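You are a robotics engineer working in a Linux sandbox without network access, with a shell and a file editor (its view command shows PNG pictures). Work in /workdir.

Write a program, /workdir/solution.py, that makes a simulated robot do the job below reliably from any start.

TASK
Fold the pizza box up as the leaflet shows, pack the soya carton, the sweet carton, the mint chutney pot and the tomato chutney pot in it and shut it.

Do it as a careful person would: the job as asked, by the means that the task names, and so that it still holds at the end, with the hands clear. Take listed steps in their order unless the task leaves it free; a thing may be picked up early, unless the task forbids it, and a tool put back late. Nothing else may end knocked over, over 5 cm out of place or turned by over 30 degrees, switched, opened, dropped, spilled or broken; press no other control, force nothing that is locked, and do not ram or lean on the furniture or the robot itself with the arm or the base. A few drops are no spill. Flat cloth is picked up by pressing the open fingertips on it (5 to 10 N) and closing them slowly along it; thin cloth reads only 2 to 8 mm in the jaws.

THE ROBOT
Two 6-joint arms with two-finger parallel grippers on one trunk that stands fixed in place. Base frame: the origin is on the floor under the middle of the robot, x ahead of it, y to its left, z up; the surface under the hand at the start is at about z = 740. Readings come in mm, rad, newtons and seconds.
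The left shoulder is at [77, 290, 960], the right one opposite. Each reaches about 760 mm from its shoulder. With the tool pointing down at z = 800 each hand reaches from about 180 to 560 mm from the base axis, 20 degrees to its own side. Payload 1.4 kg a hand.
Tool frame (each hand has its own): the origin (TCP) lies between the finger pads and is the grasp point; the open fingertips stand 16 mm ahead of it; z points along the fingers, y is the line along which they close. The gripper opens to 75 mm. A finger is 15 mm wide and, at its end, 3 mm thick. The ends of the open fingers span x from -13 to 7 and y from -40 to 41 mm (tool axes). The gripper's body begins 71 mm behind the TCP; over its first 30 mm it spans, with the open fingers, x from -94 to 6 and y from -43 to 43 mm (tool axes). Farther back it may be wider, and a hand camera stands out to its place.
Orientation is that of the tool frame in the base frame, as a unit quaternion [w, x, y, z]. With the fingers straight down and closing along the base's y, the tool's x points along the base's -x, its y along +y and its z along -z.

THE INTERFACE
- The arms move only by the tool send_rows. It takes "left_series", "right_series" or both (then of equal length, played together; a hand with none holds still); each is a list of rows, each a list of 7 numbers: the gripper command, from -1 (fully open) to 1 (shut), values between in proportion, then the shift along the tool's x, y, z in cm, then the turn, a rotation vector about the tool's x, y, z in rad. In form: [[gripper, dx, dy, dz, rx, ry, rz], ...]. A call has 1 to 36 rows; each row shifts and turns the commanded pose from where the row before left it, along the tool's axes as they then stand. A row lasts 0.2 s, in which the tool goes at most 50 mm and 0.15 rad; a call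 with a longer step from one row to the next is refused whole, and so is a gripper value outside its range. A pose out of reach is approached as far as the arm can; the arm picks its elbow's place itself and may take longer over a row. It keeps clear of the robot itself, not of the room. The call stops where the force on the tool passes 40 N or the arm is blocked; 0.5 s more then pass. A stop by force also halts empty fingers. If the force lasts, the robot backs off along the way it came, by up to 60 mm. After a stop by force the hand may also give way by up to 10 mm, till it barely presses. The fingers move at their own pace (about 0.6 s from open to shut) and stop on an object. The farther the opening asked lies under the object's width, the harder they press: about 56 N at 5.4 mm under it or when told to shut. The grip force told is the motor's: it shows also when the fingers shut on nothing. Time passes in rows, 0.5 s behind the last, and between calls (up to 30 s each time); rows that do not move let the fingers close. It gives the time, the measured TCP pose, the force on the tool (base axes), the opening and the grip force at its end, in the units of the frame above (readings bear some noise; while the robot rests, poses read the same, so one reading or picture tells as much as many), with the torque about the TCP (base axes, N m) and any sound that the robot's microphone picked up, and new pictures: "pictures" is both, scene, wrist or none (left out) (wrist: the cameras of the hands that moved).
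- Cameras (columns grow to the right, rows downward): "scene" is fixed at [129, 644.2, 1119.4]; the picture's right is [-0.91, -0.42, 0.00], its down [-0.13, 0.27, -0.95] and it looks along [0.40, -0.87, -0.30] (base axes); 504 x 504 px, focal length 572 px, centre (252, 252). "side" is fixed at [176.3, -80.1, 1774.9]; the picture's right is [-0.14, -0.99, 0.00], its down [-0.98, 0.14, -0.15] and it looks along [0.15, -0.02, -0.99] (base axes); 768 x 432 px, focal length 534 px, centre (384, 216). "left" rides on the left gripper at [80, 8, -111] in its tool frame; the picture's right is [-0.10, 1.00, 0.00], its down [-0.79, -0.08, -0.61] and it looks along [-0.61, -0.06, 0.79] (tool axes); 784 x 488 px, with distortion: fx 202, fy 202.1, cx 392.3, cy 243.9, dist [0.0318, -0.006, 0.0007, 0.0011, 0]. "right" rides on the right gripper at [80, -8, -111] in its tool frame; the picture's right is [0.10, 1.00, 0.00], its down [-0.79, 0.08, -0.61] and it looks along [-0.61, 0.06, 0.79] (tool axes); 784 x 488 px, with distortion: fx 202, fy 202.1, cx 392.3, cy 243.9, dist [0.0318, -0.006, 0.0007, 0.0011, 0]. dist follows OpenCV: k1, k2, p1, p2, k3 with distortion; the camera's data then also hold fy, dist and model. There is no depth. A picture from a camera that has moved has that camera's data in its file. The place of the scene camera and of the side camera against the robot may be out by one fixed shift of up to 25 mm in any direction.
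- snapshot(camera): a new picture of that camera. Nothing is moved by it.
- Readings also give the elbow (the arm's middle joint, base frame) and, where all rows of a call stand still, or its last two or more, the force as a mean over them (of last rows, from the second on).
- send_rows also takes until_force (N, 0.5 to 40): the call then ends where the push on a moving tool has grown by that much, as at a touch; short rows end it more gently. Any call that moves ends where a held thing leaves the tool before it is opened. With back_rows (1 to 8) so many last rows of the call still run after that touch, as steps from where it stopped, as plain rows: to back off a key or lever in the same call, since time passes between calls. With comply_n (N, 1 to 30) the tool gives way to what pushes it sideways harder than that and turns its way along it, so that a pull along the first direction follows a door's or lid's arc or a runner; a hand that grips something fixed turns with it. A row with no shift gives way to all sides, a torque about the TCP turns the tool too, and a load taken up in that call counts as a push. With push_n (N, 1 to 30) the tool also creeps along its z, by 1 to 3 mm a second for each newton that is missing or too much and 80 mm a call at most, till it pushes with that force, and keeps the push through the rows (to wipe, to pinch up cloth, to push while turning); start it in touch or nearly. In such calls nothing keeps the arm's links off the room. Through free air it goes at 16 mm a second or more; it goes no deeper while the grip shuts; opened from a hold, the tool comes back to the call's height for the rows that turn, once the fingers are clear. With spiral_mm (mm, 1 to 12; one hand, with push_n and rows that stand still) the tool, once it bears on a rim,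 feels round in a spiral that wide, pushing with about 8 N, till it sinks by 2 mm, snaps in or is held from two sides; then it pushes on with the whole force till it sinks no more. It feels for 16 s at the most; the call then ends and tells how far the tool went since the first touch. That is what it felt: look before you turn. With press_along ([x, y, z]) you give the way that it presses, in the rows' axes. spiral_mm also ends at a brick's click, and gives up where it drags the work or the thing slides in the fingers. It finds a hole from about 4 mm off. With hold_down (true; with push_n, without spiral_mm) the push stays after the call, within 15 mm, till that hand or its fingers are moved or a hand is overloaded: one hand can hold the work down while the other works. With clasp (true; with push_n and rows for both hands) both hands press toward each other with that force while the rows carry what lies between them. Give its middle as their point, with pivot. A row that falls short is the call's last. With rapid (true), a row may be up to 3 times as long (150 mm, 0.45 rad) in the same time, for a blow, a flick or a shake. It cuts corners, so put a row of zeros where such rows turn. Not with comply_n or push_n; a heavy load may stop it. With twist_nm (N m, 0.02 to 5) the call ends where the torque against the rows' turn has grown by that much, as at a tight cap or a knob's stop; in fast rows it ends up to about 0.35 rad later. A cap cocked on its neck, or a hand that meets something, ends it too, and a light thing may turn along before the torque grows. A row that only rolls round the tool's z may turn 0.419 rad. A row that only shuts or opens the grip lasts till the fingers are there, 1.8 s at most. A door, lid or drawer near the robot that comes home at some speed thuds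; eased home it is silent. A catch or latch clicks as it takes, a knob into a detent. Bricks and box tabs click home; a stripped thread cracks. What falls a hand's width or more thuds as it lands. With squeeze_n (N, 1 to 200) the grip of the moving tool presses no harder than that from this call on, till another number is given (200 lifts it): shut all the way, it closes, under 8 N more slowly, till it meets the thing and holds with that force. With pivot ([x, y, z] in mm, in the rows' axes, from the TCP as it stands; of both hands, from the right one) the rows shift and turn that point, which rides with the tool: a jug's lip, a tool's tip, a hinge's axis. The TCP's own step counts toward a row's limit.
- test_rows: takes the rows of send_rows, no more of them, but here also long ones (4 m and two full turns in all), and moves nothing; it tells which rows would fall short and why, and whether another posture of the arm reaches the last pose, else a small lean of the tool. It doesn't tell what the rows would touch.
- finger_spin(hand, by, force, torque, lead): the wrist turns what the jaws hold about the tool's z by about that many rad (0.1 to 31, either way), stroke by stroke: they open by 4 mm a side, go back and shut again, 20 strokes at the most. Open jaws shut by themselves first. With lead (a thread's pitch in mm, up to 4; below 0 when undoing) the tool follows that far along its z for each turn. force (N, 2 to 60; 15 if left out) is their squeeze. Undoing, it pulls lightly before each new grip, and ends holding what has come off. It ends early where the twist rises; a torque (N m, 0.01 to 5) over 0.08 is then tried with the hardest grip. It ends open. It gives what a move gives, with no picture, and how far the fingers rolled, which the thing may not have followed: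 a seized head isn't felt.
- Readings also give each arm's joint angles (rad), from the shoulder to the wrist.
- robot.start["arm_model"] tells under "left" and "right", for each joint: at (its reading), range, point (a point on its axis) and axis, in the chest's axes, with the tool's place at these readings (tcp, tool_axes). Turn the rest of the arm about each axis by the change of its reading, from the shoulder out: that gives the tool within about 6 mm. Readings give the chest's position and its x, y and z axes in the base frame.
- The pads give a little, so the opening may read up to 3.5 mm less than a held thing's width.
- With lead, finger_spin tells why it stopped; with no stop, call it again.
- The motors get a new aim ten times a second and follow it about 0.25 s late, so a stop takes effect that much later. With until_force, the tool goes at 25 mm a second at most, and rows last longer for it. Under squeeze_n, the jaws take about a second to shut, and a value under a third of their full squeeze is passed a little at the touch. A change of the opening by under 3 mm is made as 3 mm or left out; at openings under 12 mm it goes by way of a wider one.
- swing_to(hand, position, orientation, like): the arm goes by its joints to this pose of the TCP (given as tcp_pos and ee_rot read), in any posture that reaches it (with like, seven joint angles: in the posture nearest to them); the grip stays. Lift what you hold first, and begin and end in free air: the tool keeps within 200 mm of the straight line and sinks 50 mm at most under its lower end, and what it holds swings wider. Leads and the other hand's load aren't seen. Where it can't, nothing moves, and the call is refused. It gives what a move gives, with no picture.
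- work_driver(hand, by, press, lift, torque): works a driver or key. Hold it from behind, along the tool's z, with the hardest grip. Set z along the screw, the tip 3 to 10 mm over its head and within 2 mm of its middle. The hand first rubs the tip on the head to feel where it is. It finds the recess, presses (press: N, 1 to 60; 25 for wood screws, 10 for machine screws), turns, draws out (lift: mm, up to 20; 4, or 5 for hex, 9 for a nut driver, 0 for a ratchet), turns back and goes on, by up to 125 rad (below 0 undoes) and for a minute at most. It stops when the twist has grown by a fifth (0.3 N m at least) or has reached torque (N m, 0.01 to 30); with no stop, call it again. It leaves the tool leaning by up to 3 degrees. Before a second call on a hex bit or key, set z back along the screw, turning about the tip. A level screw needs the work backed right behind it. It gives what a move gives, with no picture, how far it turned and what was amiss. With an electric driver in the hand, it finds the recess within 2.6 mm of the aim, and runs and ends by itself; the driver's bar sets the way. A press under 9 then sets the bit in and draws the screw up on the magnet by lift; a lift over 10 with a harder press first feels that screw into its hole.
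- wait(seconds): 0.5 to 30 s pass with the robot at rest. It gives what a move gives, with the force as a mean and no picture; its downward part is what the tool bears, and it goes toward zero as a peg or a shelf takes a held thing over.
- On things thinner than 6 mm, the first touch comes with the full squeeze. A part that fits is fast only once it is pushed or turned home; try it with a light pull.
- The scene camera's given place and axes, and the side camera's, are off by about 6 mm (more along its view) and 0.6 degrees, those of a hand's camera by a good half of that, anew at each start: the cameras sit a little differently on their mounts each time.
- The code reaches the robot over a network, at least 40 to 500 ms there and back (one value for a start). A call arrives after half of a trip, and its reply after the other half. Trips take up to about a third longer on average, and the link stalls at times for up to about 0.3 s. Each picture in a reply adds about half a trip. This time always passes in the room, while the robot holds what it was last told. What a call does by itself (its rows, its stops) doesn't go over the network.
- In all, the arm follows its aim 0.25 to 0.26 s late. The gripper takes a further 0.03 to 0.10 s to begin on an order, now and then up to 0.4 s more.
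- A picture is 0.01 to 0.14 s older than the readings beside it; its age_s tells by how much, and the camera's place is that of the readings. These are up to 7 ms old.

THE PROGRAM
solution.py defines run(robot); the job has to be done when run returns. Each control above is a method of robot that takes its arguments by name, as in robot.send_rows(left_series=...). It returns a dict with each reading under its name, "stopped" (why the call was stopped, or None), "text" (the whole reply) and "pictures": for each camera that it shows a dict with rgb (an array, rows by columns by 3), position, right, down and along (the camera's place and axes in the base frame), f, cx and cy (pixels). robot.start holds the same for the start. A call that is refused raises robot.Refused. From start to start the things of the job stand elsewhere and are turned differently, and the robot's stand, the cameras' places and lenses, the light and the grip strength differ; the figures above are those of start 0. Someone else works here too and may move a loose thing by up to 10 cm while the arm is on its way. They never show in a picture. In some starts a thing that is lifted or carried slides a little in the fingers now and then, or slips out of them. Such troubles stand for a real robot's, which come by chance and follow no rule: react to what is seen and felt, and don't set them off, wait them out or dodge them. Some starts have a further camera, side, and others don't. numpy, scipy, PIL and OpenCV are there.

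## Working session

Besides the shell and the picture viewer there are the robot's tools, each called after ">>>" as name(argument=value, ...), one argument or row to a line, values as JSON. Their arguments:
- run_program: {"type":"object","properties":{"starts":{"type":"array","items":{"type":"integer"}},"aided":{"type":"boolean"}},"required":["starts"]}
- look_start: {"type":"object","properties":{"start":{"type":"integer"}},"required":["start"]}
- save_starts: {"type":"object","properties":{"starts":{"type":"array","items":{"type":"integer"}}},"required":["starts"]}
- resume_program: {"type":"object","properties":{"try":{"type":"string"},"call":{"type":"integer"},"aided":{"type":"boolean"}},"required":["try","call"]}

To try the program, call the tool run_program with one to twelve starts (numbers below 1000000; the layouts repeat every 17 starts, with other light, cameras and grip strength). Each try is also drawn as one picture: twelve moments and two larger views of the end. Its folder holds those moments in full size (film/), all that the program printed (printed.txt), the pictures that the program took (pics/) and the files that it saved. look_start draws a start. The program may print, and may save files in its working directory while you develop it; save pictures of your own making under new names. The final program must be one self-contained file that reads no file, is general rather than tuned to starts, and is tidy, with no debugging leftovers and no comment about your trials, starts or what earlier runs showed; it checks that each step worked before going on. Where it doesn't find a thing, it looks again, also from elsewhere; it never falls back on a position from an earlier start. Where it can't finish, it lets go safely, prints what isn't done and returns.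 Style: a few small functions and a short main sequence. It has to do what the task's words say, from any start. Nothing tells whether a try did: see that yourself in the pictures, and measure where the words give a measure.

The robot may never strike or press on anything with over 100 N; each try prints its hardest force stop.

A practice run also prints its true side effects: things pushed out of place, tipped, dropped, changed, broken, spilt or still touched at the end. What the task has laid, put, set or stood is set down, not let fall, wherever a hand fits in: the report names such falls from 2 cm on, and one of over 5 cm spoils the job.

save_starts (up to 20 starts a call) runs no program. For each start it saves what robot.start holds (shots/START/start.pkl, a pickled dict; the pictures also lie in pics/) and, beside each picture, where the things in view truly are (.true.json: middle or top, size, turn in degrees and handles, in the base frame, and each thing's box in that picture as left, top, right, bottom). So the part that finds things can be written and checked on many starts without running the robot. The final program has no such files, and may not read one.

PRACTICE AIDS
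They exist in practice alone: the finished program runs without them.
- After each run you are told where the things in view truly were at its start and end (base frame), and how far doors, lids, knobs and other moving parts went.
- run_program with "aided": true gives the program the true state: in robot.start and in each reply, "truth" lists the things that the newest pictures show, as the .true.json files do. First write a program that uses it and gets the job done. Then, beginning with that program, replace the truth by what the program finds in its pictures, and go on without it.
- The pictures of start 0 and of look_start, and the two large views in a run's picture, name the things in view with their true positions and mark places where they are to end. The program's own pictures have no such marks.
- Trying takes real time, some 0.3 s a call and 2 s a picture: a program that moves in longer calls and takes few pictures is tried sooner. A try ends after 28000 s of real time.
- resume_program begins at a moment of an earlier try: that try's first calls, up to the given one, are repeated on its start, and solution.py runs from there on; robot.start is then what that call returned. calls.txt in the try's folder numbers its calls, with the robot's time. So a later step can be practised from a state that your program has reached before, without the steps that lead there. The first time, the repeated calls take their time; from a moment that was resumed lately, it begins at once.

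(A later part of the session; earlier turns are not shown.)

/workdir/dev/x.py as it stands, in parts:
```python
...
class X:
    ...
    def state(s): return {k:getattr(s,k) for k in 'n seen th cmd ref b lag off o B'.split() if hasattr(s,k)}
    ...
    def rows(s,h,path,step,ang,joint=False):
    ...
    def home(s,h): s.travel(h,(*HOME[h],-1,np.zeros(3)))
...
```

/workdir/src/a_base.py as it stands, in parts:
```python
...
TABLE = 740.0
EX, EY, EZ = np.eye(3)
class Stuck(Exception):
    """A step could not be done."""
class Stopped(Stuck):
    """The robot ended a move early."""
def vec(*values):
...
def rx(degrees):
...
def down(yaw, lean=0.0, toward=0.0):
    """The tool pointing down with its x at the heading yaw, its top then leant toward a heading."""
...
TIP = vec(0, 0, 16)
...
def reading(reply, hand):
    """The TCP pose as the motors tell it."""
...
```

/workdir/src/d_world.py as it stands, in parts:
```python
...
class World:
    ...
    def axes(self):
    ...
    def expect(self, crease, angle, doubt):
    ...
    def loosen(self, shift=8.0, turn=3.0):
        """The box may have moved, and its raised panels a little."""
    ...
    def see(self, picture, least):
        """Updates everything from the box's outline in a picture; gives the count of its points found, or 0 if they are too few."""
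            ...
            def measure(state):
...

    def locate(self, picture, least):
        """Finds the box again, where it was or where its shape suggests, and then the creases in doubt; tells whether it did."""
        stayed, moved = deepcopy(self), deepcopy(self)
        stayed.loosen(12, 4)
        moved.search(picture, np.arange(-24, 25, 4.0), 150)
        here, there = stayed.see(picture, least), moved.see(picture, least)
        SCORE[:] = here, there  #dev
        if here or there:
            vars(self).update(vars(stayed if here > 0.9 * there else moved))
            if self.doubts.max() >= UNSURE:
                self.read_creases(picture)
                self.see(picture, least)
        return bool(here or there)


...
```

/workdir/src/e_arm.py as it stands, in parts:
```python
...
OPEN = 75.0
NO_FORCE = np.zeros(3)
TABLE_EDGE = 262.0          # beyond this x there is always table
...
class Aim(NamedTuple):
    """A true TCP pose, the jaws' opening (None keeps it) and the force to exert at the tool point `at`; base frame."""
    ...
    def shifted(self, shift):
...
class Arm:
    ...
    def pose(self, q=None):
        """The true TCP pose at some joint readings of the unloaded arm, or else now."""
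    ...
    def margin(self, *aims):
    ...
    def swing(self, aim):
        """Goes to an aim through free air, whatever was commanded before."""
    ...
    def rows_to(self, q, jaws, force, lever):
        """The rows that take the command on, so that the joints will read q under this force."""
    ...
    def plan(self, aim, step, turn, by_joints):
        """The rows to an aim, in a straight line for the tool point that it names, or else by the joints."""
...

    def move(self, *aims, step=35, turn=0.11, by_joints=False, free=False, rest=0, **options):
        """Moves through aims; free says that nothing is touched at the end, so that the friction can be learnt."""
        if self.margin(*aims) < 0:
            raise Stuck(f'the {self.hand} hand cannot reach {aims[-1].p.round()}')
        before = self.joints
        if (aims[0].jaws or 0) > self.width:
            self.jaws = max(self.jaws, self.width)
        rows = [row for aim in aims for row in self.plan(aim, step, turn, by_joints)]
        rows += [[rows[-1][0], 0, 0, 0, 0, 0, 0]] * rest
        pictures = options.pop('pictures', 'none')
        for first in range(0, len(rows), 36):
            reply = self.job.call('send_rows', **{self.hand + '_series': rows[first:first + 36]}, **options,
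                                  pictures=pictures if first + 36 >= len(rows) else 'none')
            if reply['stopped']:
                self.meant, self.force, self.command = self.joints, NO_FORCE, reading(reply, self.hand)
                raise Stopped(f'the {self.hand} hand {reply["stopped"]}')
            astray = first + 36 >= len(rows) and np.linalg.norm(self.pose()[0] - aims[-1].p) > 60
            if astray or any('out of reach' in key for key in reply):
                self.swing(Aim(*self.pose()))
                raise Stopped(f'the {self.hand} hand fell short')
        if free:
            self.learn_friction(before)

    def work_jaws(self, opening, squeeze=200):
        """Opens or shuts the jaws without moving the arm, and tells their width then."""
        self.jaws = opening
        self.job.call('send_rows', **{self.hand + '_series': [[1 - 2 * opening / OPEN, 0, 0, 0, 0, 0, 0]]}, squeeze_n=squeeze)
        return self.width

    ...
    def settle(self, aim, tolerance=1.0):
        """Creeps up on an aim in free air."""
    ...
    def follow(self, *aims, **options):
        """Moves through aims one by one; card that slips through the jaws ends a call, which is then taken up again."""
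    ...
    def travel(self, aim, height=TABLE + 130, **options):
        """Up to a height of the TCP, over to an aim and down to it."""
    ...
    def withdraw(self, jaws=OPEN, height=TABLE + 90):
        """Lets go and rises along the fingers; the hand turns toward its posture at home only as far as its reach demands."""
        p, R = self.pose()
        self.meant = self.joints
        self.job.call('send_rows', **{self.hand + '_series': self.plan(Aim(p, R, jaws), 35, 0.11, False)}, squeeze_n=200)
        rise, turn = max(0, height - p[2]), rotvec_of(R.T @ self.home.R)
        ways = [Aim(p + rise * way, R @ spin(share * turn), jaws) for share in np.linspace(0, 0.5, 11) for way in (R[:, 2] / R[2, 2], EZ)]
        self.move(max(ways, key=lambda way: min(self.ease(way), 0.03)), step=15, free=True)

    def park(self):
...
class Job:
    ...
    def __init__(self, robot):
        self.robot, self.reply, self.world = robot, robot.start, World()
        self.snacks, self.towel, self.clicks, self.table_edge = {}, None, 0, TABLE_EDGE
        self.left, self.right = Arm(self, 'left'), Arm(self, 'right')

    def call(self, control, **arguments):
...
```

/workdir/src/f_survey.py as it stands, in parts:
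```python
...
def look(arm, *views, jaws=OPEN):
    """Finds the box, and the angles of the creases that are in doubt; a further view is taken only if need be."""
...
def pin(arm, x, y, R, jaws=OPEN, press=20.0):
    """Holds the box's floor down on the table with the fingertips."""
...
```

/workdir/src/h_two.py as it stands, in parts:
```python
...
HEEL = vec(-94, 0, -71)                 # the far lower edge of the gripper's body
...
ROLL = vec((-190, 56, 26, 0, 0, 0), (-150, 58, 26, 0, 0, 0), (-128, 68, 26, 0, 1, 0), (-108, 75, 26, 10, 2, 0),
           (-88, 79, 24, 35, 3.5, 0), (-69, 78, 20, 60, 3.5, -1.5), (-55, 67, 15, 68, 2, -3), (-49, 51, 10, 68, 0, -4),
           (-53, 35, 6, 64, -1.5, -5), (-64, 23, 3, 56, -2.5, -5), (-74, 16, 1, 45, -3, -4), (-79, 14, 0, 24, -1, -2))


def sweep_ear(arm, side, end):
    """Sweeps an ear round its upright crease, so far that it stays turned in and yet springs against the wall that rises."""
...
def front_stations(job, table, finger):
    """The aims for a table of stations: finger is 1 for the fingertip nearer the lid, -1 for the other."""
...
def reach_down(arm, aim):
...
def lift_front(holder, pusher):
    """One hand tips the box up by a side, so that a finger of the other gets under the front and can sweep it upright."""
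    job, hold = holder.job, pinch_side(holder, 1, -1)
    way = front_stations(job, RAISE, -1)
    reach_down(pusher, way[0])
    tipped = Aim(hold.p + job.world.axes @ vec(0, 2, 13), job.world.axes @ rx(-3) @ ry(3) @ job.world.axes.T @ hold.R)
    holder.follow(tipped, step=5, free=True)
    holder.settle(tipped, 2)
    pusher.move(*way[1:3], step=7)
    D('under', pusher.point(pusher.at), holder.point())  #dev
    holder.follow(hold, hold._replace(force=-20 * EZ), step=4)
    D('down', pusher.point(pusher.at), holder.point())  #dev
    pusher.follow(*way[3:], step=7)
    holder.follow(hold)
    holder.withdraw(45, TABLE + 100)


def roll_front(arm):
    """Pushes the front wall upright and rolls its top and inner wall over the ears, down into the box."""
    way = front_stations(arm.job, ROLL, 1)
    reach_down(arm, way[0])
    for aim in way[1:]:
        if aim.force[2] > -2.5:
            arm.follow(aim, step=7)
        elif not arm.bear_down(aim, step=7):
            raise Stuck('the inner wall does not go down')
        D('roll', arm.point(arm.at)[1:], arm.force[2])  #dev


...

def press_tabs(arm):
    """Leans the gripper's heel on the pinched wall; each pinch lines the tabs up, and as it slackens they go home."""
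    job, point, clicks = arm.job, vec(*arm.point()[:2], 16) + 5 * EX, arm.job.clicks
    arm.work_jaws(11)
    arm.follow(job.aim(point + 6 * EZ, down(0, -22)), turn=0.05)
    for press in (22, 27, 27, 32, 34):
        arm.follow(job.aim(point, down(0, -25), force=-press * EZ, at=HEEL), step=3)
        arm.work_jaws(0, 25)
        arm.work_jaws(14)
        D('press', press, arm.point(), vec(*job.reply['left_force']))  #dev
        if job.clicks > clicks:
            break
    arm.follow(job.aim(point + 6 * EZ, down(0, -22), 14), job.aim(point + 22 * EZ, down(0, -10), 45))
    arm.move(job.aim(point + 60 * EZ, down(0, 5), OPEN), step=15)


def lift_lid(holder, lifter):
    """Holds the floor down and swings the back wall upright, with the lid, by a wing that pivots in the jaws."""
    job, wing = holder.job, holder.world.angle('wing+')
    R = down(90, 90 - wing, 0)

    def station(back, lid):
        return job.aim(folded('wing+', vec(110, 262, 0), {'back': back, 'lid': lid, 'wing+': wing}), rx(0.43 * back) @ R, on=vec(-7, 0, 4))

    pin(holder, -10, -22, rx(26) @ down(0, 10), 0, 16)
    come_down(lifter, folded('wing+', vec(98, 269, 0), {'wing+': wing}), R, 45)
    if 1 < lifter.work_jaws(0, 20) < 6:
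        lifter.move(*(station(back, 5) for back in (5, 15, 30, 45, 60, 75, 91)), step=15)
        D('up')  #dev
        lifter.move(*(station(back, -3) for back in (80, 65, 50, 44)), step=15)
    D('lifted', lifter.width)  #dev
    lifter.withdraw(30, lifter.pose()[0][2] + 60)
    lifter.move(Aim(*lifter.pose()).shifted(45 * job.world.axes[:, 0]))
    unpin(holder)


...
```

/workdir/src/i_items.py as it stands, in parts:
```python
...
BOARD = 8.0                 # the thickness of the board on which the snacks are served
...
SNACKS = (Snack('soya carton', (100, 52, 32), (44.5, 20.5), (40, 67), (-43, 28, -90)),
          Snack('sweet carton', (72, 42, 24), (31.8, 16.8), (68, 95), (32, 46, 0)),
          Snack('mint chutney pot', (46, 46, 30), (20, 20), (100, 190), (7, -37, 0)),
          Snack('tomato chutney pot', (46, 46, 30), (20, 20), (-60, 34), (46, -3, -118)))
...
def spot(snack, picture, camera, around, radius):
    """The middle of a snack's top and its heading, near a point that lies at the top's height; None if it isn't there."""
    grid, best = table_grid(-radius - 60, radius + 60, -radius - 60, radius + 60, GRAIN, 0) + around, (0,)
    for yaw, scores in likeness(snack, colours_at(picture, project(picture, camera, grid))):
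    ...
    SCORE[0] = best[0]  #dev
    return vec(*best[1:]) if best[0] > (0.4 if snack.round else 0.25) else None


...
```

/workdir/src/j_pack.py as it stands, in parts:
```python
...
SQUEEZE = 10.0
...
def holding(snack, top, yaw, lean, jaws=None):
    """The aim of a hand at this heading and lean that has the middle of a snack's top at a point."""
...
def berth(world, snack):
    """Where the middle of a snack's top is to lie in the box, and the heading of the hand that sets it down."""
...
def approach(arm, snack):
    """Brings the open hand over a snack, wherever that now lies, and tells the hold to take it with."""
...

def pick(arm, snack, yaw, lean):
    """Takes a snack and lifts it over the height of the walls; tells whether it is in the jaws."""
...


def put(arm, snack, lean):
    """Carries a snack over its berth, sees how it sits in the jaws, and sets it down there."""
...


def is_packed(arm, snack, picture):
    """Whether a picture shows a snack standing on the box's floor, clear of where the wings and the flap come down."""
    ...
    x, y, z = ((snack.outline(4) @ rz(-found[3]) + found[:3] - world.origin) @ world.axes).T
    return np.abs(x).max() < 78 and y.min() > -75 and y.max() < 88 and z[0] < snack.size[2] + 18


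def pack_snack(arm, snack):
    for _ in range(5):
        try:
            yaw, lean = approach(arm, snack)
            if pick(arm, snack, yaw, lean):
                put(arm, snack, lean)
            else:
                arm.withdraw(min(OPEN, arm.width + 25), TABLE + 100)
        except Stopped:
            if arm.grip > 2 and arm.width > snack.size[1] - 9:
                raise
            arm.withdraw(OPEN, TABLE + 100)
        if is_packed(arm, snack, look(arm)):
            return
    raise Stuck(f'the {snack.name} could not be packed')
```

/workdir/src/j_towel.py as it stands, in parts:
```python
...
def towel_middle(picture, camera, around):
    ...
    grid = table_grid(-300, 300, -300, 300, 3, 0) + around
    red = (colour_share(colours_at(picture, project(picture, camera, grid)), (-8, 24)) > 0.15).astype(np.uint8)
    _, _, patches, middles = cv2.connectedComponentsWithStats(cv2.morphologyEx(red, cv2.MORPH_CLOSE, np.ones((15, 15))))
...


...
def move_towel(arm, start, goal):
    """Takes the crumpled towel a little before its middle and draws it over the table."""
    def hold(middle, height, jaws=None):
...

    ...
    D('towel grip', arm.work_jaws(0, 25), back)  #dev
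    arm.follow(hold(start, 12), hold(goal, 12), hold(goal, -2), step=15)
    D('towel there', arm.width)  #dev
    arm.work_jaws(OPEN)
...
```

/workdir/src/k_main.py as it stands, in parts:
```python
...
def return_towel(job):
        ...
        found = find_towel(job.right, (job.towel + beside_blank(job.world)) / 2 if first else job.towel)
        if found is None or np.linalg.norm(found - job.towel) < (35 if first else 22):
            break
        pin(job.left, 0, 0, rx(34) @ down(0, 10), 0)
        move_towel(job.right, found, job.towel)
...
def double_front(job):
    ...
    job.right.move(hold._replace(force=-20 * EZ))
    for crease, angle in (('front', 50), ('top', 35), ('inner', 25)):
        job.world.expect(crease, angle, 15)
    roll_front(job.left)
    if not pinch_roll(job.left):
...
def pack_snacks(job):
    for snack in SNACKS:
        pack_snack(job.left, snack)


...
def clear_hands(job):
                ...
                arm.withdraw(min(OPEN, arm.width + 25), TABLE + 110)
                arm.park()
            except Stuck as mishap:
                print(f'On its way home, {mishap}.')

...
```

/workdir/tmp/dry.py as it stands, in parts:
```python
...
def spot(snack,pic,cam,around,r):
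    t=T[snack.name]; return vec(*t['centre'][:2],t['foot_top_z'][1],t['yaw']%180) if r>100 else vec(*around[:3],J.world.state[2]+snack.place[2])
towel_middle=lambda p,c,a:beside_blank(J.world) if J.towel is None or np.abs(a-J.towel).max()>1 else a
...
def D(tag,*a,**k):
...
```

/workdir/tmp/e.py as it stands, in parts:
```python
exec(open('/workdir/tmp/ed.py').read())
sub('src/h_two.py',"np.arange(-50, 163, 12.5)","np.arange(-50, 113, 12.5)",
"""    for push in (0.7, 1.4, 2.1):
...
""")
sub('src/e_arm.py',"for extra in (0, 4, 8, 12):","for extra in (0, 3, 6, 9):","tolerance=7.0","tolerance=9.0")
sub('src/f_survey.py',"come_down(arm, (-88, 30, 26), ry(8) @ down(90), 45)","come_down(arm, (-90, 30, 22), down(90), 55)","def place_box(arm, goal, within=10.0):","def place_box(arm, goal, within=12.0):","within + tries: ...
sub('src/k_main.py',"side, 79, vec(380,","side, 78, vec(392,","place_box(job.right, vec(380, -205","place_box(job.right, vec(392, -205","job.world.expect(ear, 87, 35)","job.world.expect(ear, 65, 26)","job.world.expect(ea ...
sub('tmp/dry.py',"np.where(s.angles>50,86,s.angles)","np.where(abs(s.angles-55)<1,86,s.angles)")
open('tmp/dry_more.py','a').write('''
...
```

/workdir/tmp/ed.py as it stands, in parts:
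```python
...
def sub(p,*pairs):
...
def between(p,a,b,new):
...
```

```bash
cd /workdir && cat > tmp/e1.py <<'E'
exec(open('/workdir/tmp/ed.py').read())
sub('src/i_items.py','(0.4 if snack.round','(0.45 if snack.round')
p='src/e_arm.py'
sub(p,'''            reply = self.job.call('send_rows', **{self.hand + '_series': rows[first:first + 36]}, **options,
                                  pictures=pictures if first + 36 >= len(rows) else 'none')
            if reply['stopped']:
                self.meant, self.force, self.command = self.joints, NO_FORCE, reading(reply, self.hand)
                raise Stopped(f'the {self.hand} hand {reply["stopped"]}')
''','''            reply = self.send(rows[first:first + 36], pictures=pictures if first + 36 >= len(rows) else 'none', **options)
''','''    def move(self, *aims,''','''    def send(self, rows, **options):
        """Plays rows. A stop resets the commands of both hands, so the other hand then takes up its press again."""
        reply = self.job.call('send_rows', **{self.hand + '_series': rows}, **options)
        if reply['stopped']:
            other = self.job.left if self.hand == 'right' else self.job.right
            self.meant, self.force, self.command, other.command = self.joints, NO_FORCE, reading(reply, self.hand), reading(reply, other.hand)
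            if other.force.any():
                other.send(other.rows_to(other.meant, other.jaws, other.force, other.command[1] @ other.at))
            raise Stopped(reply['stopped'])
        return reply

    def move(self, *aims,''',
"self.job.call('send_rows', **{self.hand + '_series': [[1 - 2 * opening / OPEN, 0, 0, 0, 0, 0, 0]]}, squeeze_n=squeeze)","self.send([[1 - 2 * opening / OPEN, 0, 0, 0, 0, 0, 0]], squeeze_n=squeeze)",
"self.job.call('send_rows', **{self.hand + '_series': self.plan(Aim(p, R, jaws), 35, 0.11, False)}, squeeze_n=200)","self.send(self.plan(Aim(p, R, jaws), 35, 0.11, False), squeeze_n=200)",
"                other.send(other.rows_to(other.meant, other.jaws, other.force, other.command[1] @ other.at))\n",
"                other.send([row for share in np.linspace(0.2, 1, 5)\n                            for row in other.rows_to(other.meant, other.jaws, share * other.force, other.command[1] @ other.at)])\n")
p='src/h_two.py'
between(p,'def press_tabs','def lift_lid','''def press_tabs(arm):
    """Pinches the rolled wall, which lines the tabs up, and leans the gripper's heel on it; as the pinch slackens they go home."""
    job, point = arm.job, vec(*arm.point()[:2], 17) + 3 * EX
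    arm.work_jaws(11)
    arm.follow(job.aim(point + 5 * EZ, down(0, -22)), turn=0.05)
    for press in (21, 24, 26, 28):
        arm.follow(job.aim(point + 2 * EZ, down(0, -25), at=HEEL), step=3)
        arm.work_jaws(0, 30)
        arm.follow(job.aim(point, down(0, -25), force=-press * EZ, at=HEEL), step=3, squeeze_n=8)
        arm.work_jaws(12)
        D('press', press, arm.point(), vec(*job.reply['left_force']))  #dev
        if job.clicks:
            break
    arm.follow(job.aim(point + 5 * EZ, down(0, -22), 14), job.aim(point + 22 * EZ, down(0, -10), 45))
    arm.move(job.aim(point + 60 * EZ, down(0, 5), OPEN), step=15)


''')
sub(p,"vec(110, 262, 0)","vec(110, 252, 0)","0.43 * back","0.28 * back","vec(98, 269, 0)","vec(98, 259, 0)",
"station(back, 5) for back in (5, 15, 30, 45, 60, 75, 91)","station(back, 4) for back in (5, 15, 30, 45, 60, 75, 84)","station(back, -3) for back in (80, 65, 50, 44)","station(back, -1) for back in (75, 60, 45, 33)",
"pin(holder, -10, -22, rx(26) @ down(0, 10), 0, 16)","pin(holder, -20, -22, rx(27) @ down(0, 8), 0, 16)","vec(0, 2, 13)","vec(0, 2, 17)",
'''(-79, 14, 0, 24, -1, -2))
''','''(-79, 14, 0, 24, -1, -2))
ROLL_AGAIN = vec((-140, 64, 50, 46, 0, 0), (-108, 69, 50, 46, 1.5, 0), (-88, 76, 50, 46, 3, 0), (-67, 77, 50, 46, 3.5, -1.5),
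                 (-55, 67, 35, 50, 3, -3), (-49, 51, 20, 50, 2, -4), (-53, 35, 8, 46, 0, -5), (-64, 23, 3, 45, -2.5, -5), *ROLL[-2:])
''','''    way = front_stations(arm.job, ROLL, 1)
    reach_down(arm, way[0])
''','''    way = front_stations(arm.job, ROLL_AGAIN if arm.job.rolled else ROLL, 1)
    reach_down(arm, way[0])
    arm.job.rolled = True
    for crease, angle in (('front', 50), ('top', 40), ('inner', 35)):
        arm.world.expect(crease, angle, 15)
''')
sub('src/e_arm.py',"self.snacks, self.towel, self.clicks, self.table_edge = {}, None, 0, TABLE_EDGE","self.snacks, self.towel, self.table_edge, self.rolled, self.clicks = {}, None, TABLE_EDGE, False, 0")
p='src/j_pack.py'
between(p,'def put(arm','def is_packed','''def lower(arm, aim):
    """Brings a held snack down to an aim; where it lands on something on the way, it is lifted again. Tells whether it got there."""
    for height, tolerance in ((60, 2), (36, 1.5), (18, 2), (0, 2)):
        arm.move(aim.shifted(height * EZ), step=12, free=height > 0)
        arm.settle(aim.shifted(height * EZ), tolerance)
        if arm.pose()[0][2] - aim.p[2] - height > 6:
            arm.move(aim.shifted(64 * EZ), step=12, free=True)
            return False
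    D('down', arm.pose()[0] - aim.p)  #dev
    return True


def release(arm, snack):
    arm.work_jaws(snack.size[1] + 7)
    arm.move(Aim(*arm.pose()).shifted(60 * EZ), step=12, free=True)


def put(arm, snack, lean):
    """Carries a snack over its berth, sees how it sits in the jaws, and sets it down there; tells whether it did."""
    world = arm.world
    for again in (False, True):
        if again:
            look(arm, jaws=None)
        goal, yaw = berth(world, snack)
        picture = arm.picture(holding(snack, goal, yaw, lean).shifted(64 * EZ), height=0, step=25)
        p, R = arm.pose()
        held = p + R @ TIP + 18 * EZ
        found = measure(arm, snack, picture, held, 25)
        slid = NO_FORCE if found is None else np.clip(R @ ((found[:3] - held) @ R * (1, 0, 1)), (-20, -20, -8), (20, 20, 2))
        D('over', 'slid', slid, arm.width)  #dev
        if (again or world.has_stayed(picture)) and lower(arm, holding(snack, goal, yaw, lean).shifted(-slid)):
            arm.job.snacks[snack] = vec(*goal, yaw)
            return True
    return False


''')
between(p,'def pack_snack(arm','','''def pack_snack(arm, snack):
    """Takes a snack to the box. One that can't be set down there goes back to where it stood, so that it is never let fall."""
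    yaw, lean = approach(arm, snack)
    taken_at = pick(arm, snack, yaw, lean)
    try:
        if holds(arm, snack) and put(arm, snack, lean):
            return release(arm, snack)
    except Stuck as mishap:
        print(f'With the {snack.name}: {mishap}.')
    if not holds(arm, snack):
        return arm.withdraw(min(OPEN, arm.width + 25), TABLE + 100)
    arm.travel(taken_at.shifted(60 * EZ), height=TABLE + 100)
    arm.move(taken_at, step=12)
    release(arm, snack)
''')
between(p,'def pick(arm','def lower','''def holds(arm, snack):
    return arm.grip > 2 and abs(arm.width - snack.size[1] + 2) < 7


def pick(arm, snack, yaw, lean):
    """Takes a snack and lifts it over the height of the walls; gives the aim at which it was taken."""
    top = arm.job.snacks[snack].copy()
    top[2] = np.clip(top[2] + 3 - snack.size[2], TABLE + 2, TABLE + BOARD) + snack.size[2]
    aim = holding(snack, top, yaw, lean)
    for height, tolerance in ((28, 2), (0, 1.5)):
        arm.move(aim.shifted(height * EZ)._replace(jaws=snack.size[1] + 20), step=12, free=True)
        arm.settle(aim.shifted(height * EZ), tolerance)
    arm.work_jaws(0, SQUEEZE)
    D('grasp', arm.width, arm.grip)  #dev
    if holds(arm, snack):
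        arm.move(aim.shifted(58 * EZ), step=15, free=True)
    return aim


''')
sub(p,"y.min() > -75","y.min() > -68")
sub('src/d_world.py','''    def locate(self''','''    def has_stayed(self, picture):
        """Whether a picture shows what little it shows of the box's outline where that was."""
        now = deepcopy(self)
        now.loosen(5, 2)
        return now.see(picture, 30) > 0 and np.linalg.norm(now.state[:3] - self.state[:3]) < 7

    def locate(self''')
p='src/k_main.py'
sub(p,'''    for crease, angle in (('front', 50), ('top', 35), ('inner', 25)):
        job.world.expect(crease, angle, 15)
''','','''    for snack in SNACKS:
        pack_snack(job.left, snack)
''','''    for _ in range(8):
        picture = look(job.left)
        snack = next((snack for snack in SNACKS if not is_packed(job.left, snack, picture)), None)
        if snack is None:
            return
        pack_snack(job.left, snack)
    raise Stuck(f'the {snack.name} could not be packed')
''','''                arm.park()
            except''','''                arm.park()
                arm.swing(arm.home)
            except''',"(35 if first else 22)","(35 if first else 28)",
"pin(job.left, 0, 0, rx(34) @ down(0, 10), 0)","pin(job.left, 0, 90, down(-65, 42, -65))")
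sub('src/j_towel.py','''    arm.follow(hold(start, 12), hold(goal, 12), hold(goal, -2), step=15)
''','''    aside = [hold(start - far * arm.world.axes[:, 0], 8) for far in range(100, -1, -10)]
    arm.follow(max(aside, key=lambda aim: min(arm.margin(aim), 0.05)), hold(goal, 12), hold(goal, -2), step=15)
''',"Takes the crumpled towel a little before its middle and draws it over the table.","Takes the crumpled towel a little before its middle and draws it off the blank's edge and over the table.")
sub('src/j_towel.py',"(-8, 24)) > 0.15","(-8, 24)) > 0.15")
sub('tmp/dry.py',"return vec(*t['centre'][:2],t['foot_top_z'][1],t['yaw']%180) if r>100 else vec","return vec(*t['centre'][:2],t['foot_top_z'][1],t['yaw']%180) if r>100 else None if r>50 and np.abs(J.snacks[snack][:2]-around[:2]).max()>9 else vec")
E
python3 tmp/e1.py && python3 tmp/dry.py 1 0 4 6 8 11 12 14 15 && ./mk all
```

```text
12 30 | EXC Stuck('the left hand cannot reach [ 397. -262.  824.]') ['return_towel:38', 'pin:68', 'come_down:60', 'travel:211', 'move:148']
1
18 42 | EXC Stuck('the left hand cannot reach [ 387. -295.  824.]') ['return_towel:38', 'pin:68', 'come_down:60', 'travel:211', 'move:148']
0
12 29 | 14 33 | 68 155 | 133 311 | 164 371 | 208 448 | 288 604 | 304 642 | 357 734 | 373 771 | 4
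18 45 | 34 85 | 88 190 | 153 346 | 184 404 | 221 468 | 301 623 | 317 661 | 370 761 | 386 799 | 6
24 58 | EXC Stuck('the left hand cannot reach [ 393. -264.  824.]') ['return_towel:38', 'pin:68', 'come_down:60', 'travel:211', 'move:148']
8
18 45 | 20 49 | 74 155 | 139 311 | 170 370 | 214 447 | 294 602 | 310 640 | 363 734 | 379 771 | 11
24 60 | 40 99 | 94 204 | 159 360 | 190 418 | 227 482 | 307 637 | 323 675 | 376 771 | 392 809 | 12
18 44 | 34 84 | 88 189 | 153 345 | 184 403 | 221 467 | 301 622 | 317 660 | 370 756 | 386 793 | 14
24 58 | EXC Stuck('the left hand cannot reach [ 398. -267.  824.]') ['return_towel:38', 'pin:68', 'come_down:60', 'travel:211', 'move:148']
15
CLAMP {'side+ lift_edge': -17, ' pull_box': -5, ' pick': -3, 'side- pin': -3}
WALL side+ lpin 15 | side+ lunpin 16 |  lpress_tabs 5 | wing- lpin 10 | wing- lunpin 11 | wing+ lpin 14 | wing+ lunpin 15 | flap lpin 14 | flap lunpin 15 |  lpin 9 |  lunpin 11
 travel 47 0.01 |  unpin 5 0.14 | side- lift_edge 23 0.41 | side+ lift_edge 24 0.41 |  sweep_ear 22 0.17 |  lift_front 15 0.25 | wing- lift_edge 15 0.54 | wing+ lift_edge 13 0.58 |  move_towel 2 0.37
```

```bash
cd /workdir && sed -i 's/pin(job.left, 0, 90, down(-65, 42, -65))/pin(job.left, 20, 10, down(-60, 42, -60))/' src/k_main.py && python3 tmp/dry.py 1 0 8 14 15 | cut -c1-250 | grep -v WALL && ./mk all
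```

```text
12 30 | 28 69 | 82 174 | 147 330 | 178 388 | 215 452 | 295 607 | 311 645 | 364 743 | 380 780 | 1
18 42 | 34 81 | 88 187 | 153 343 | 184 402 | 228 480 | 308 635 | 324 673 | 377 768 | 393 805 | 0
24 58 | 40 99 | 94 204 | 159 359 | 190 417 | 227 481 | 307 636 | 323 674 | 376 772 | 392 809 | 8
18 44 | 34 83 | 88 188 | 153 343 | 184 401 | 221 465 | 301 621 | 317 659 | 370 754 | 386 791 | 14
24 58 | 40 96 | 94 201 | 159 357 | 190 415 | 227 479 | 307 634 | 323 672 | 376 769 | 392 806 | 15
CLAMP {'side+ lift_edge': -18, ' pull_box': -5, 'side- pin': -7, ' pick': -12}
 travel 99 0.05 | side- lift_edge 23 0.44 | side+ lift_edge 24 0.40 |  sweep_ear 22 0.24 |  lift_front 15 0.30 | wing- lift_edge 15 0.54 | wing+ lift_edge 13 0.58
```

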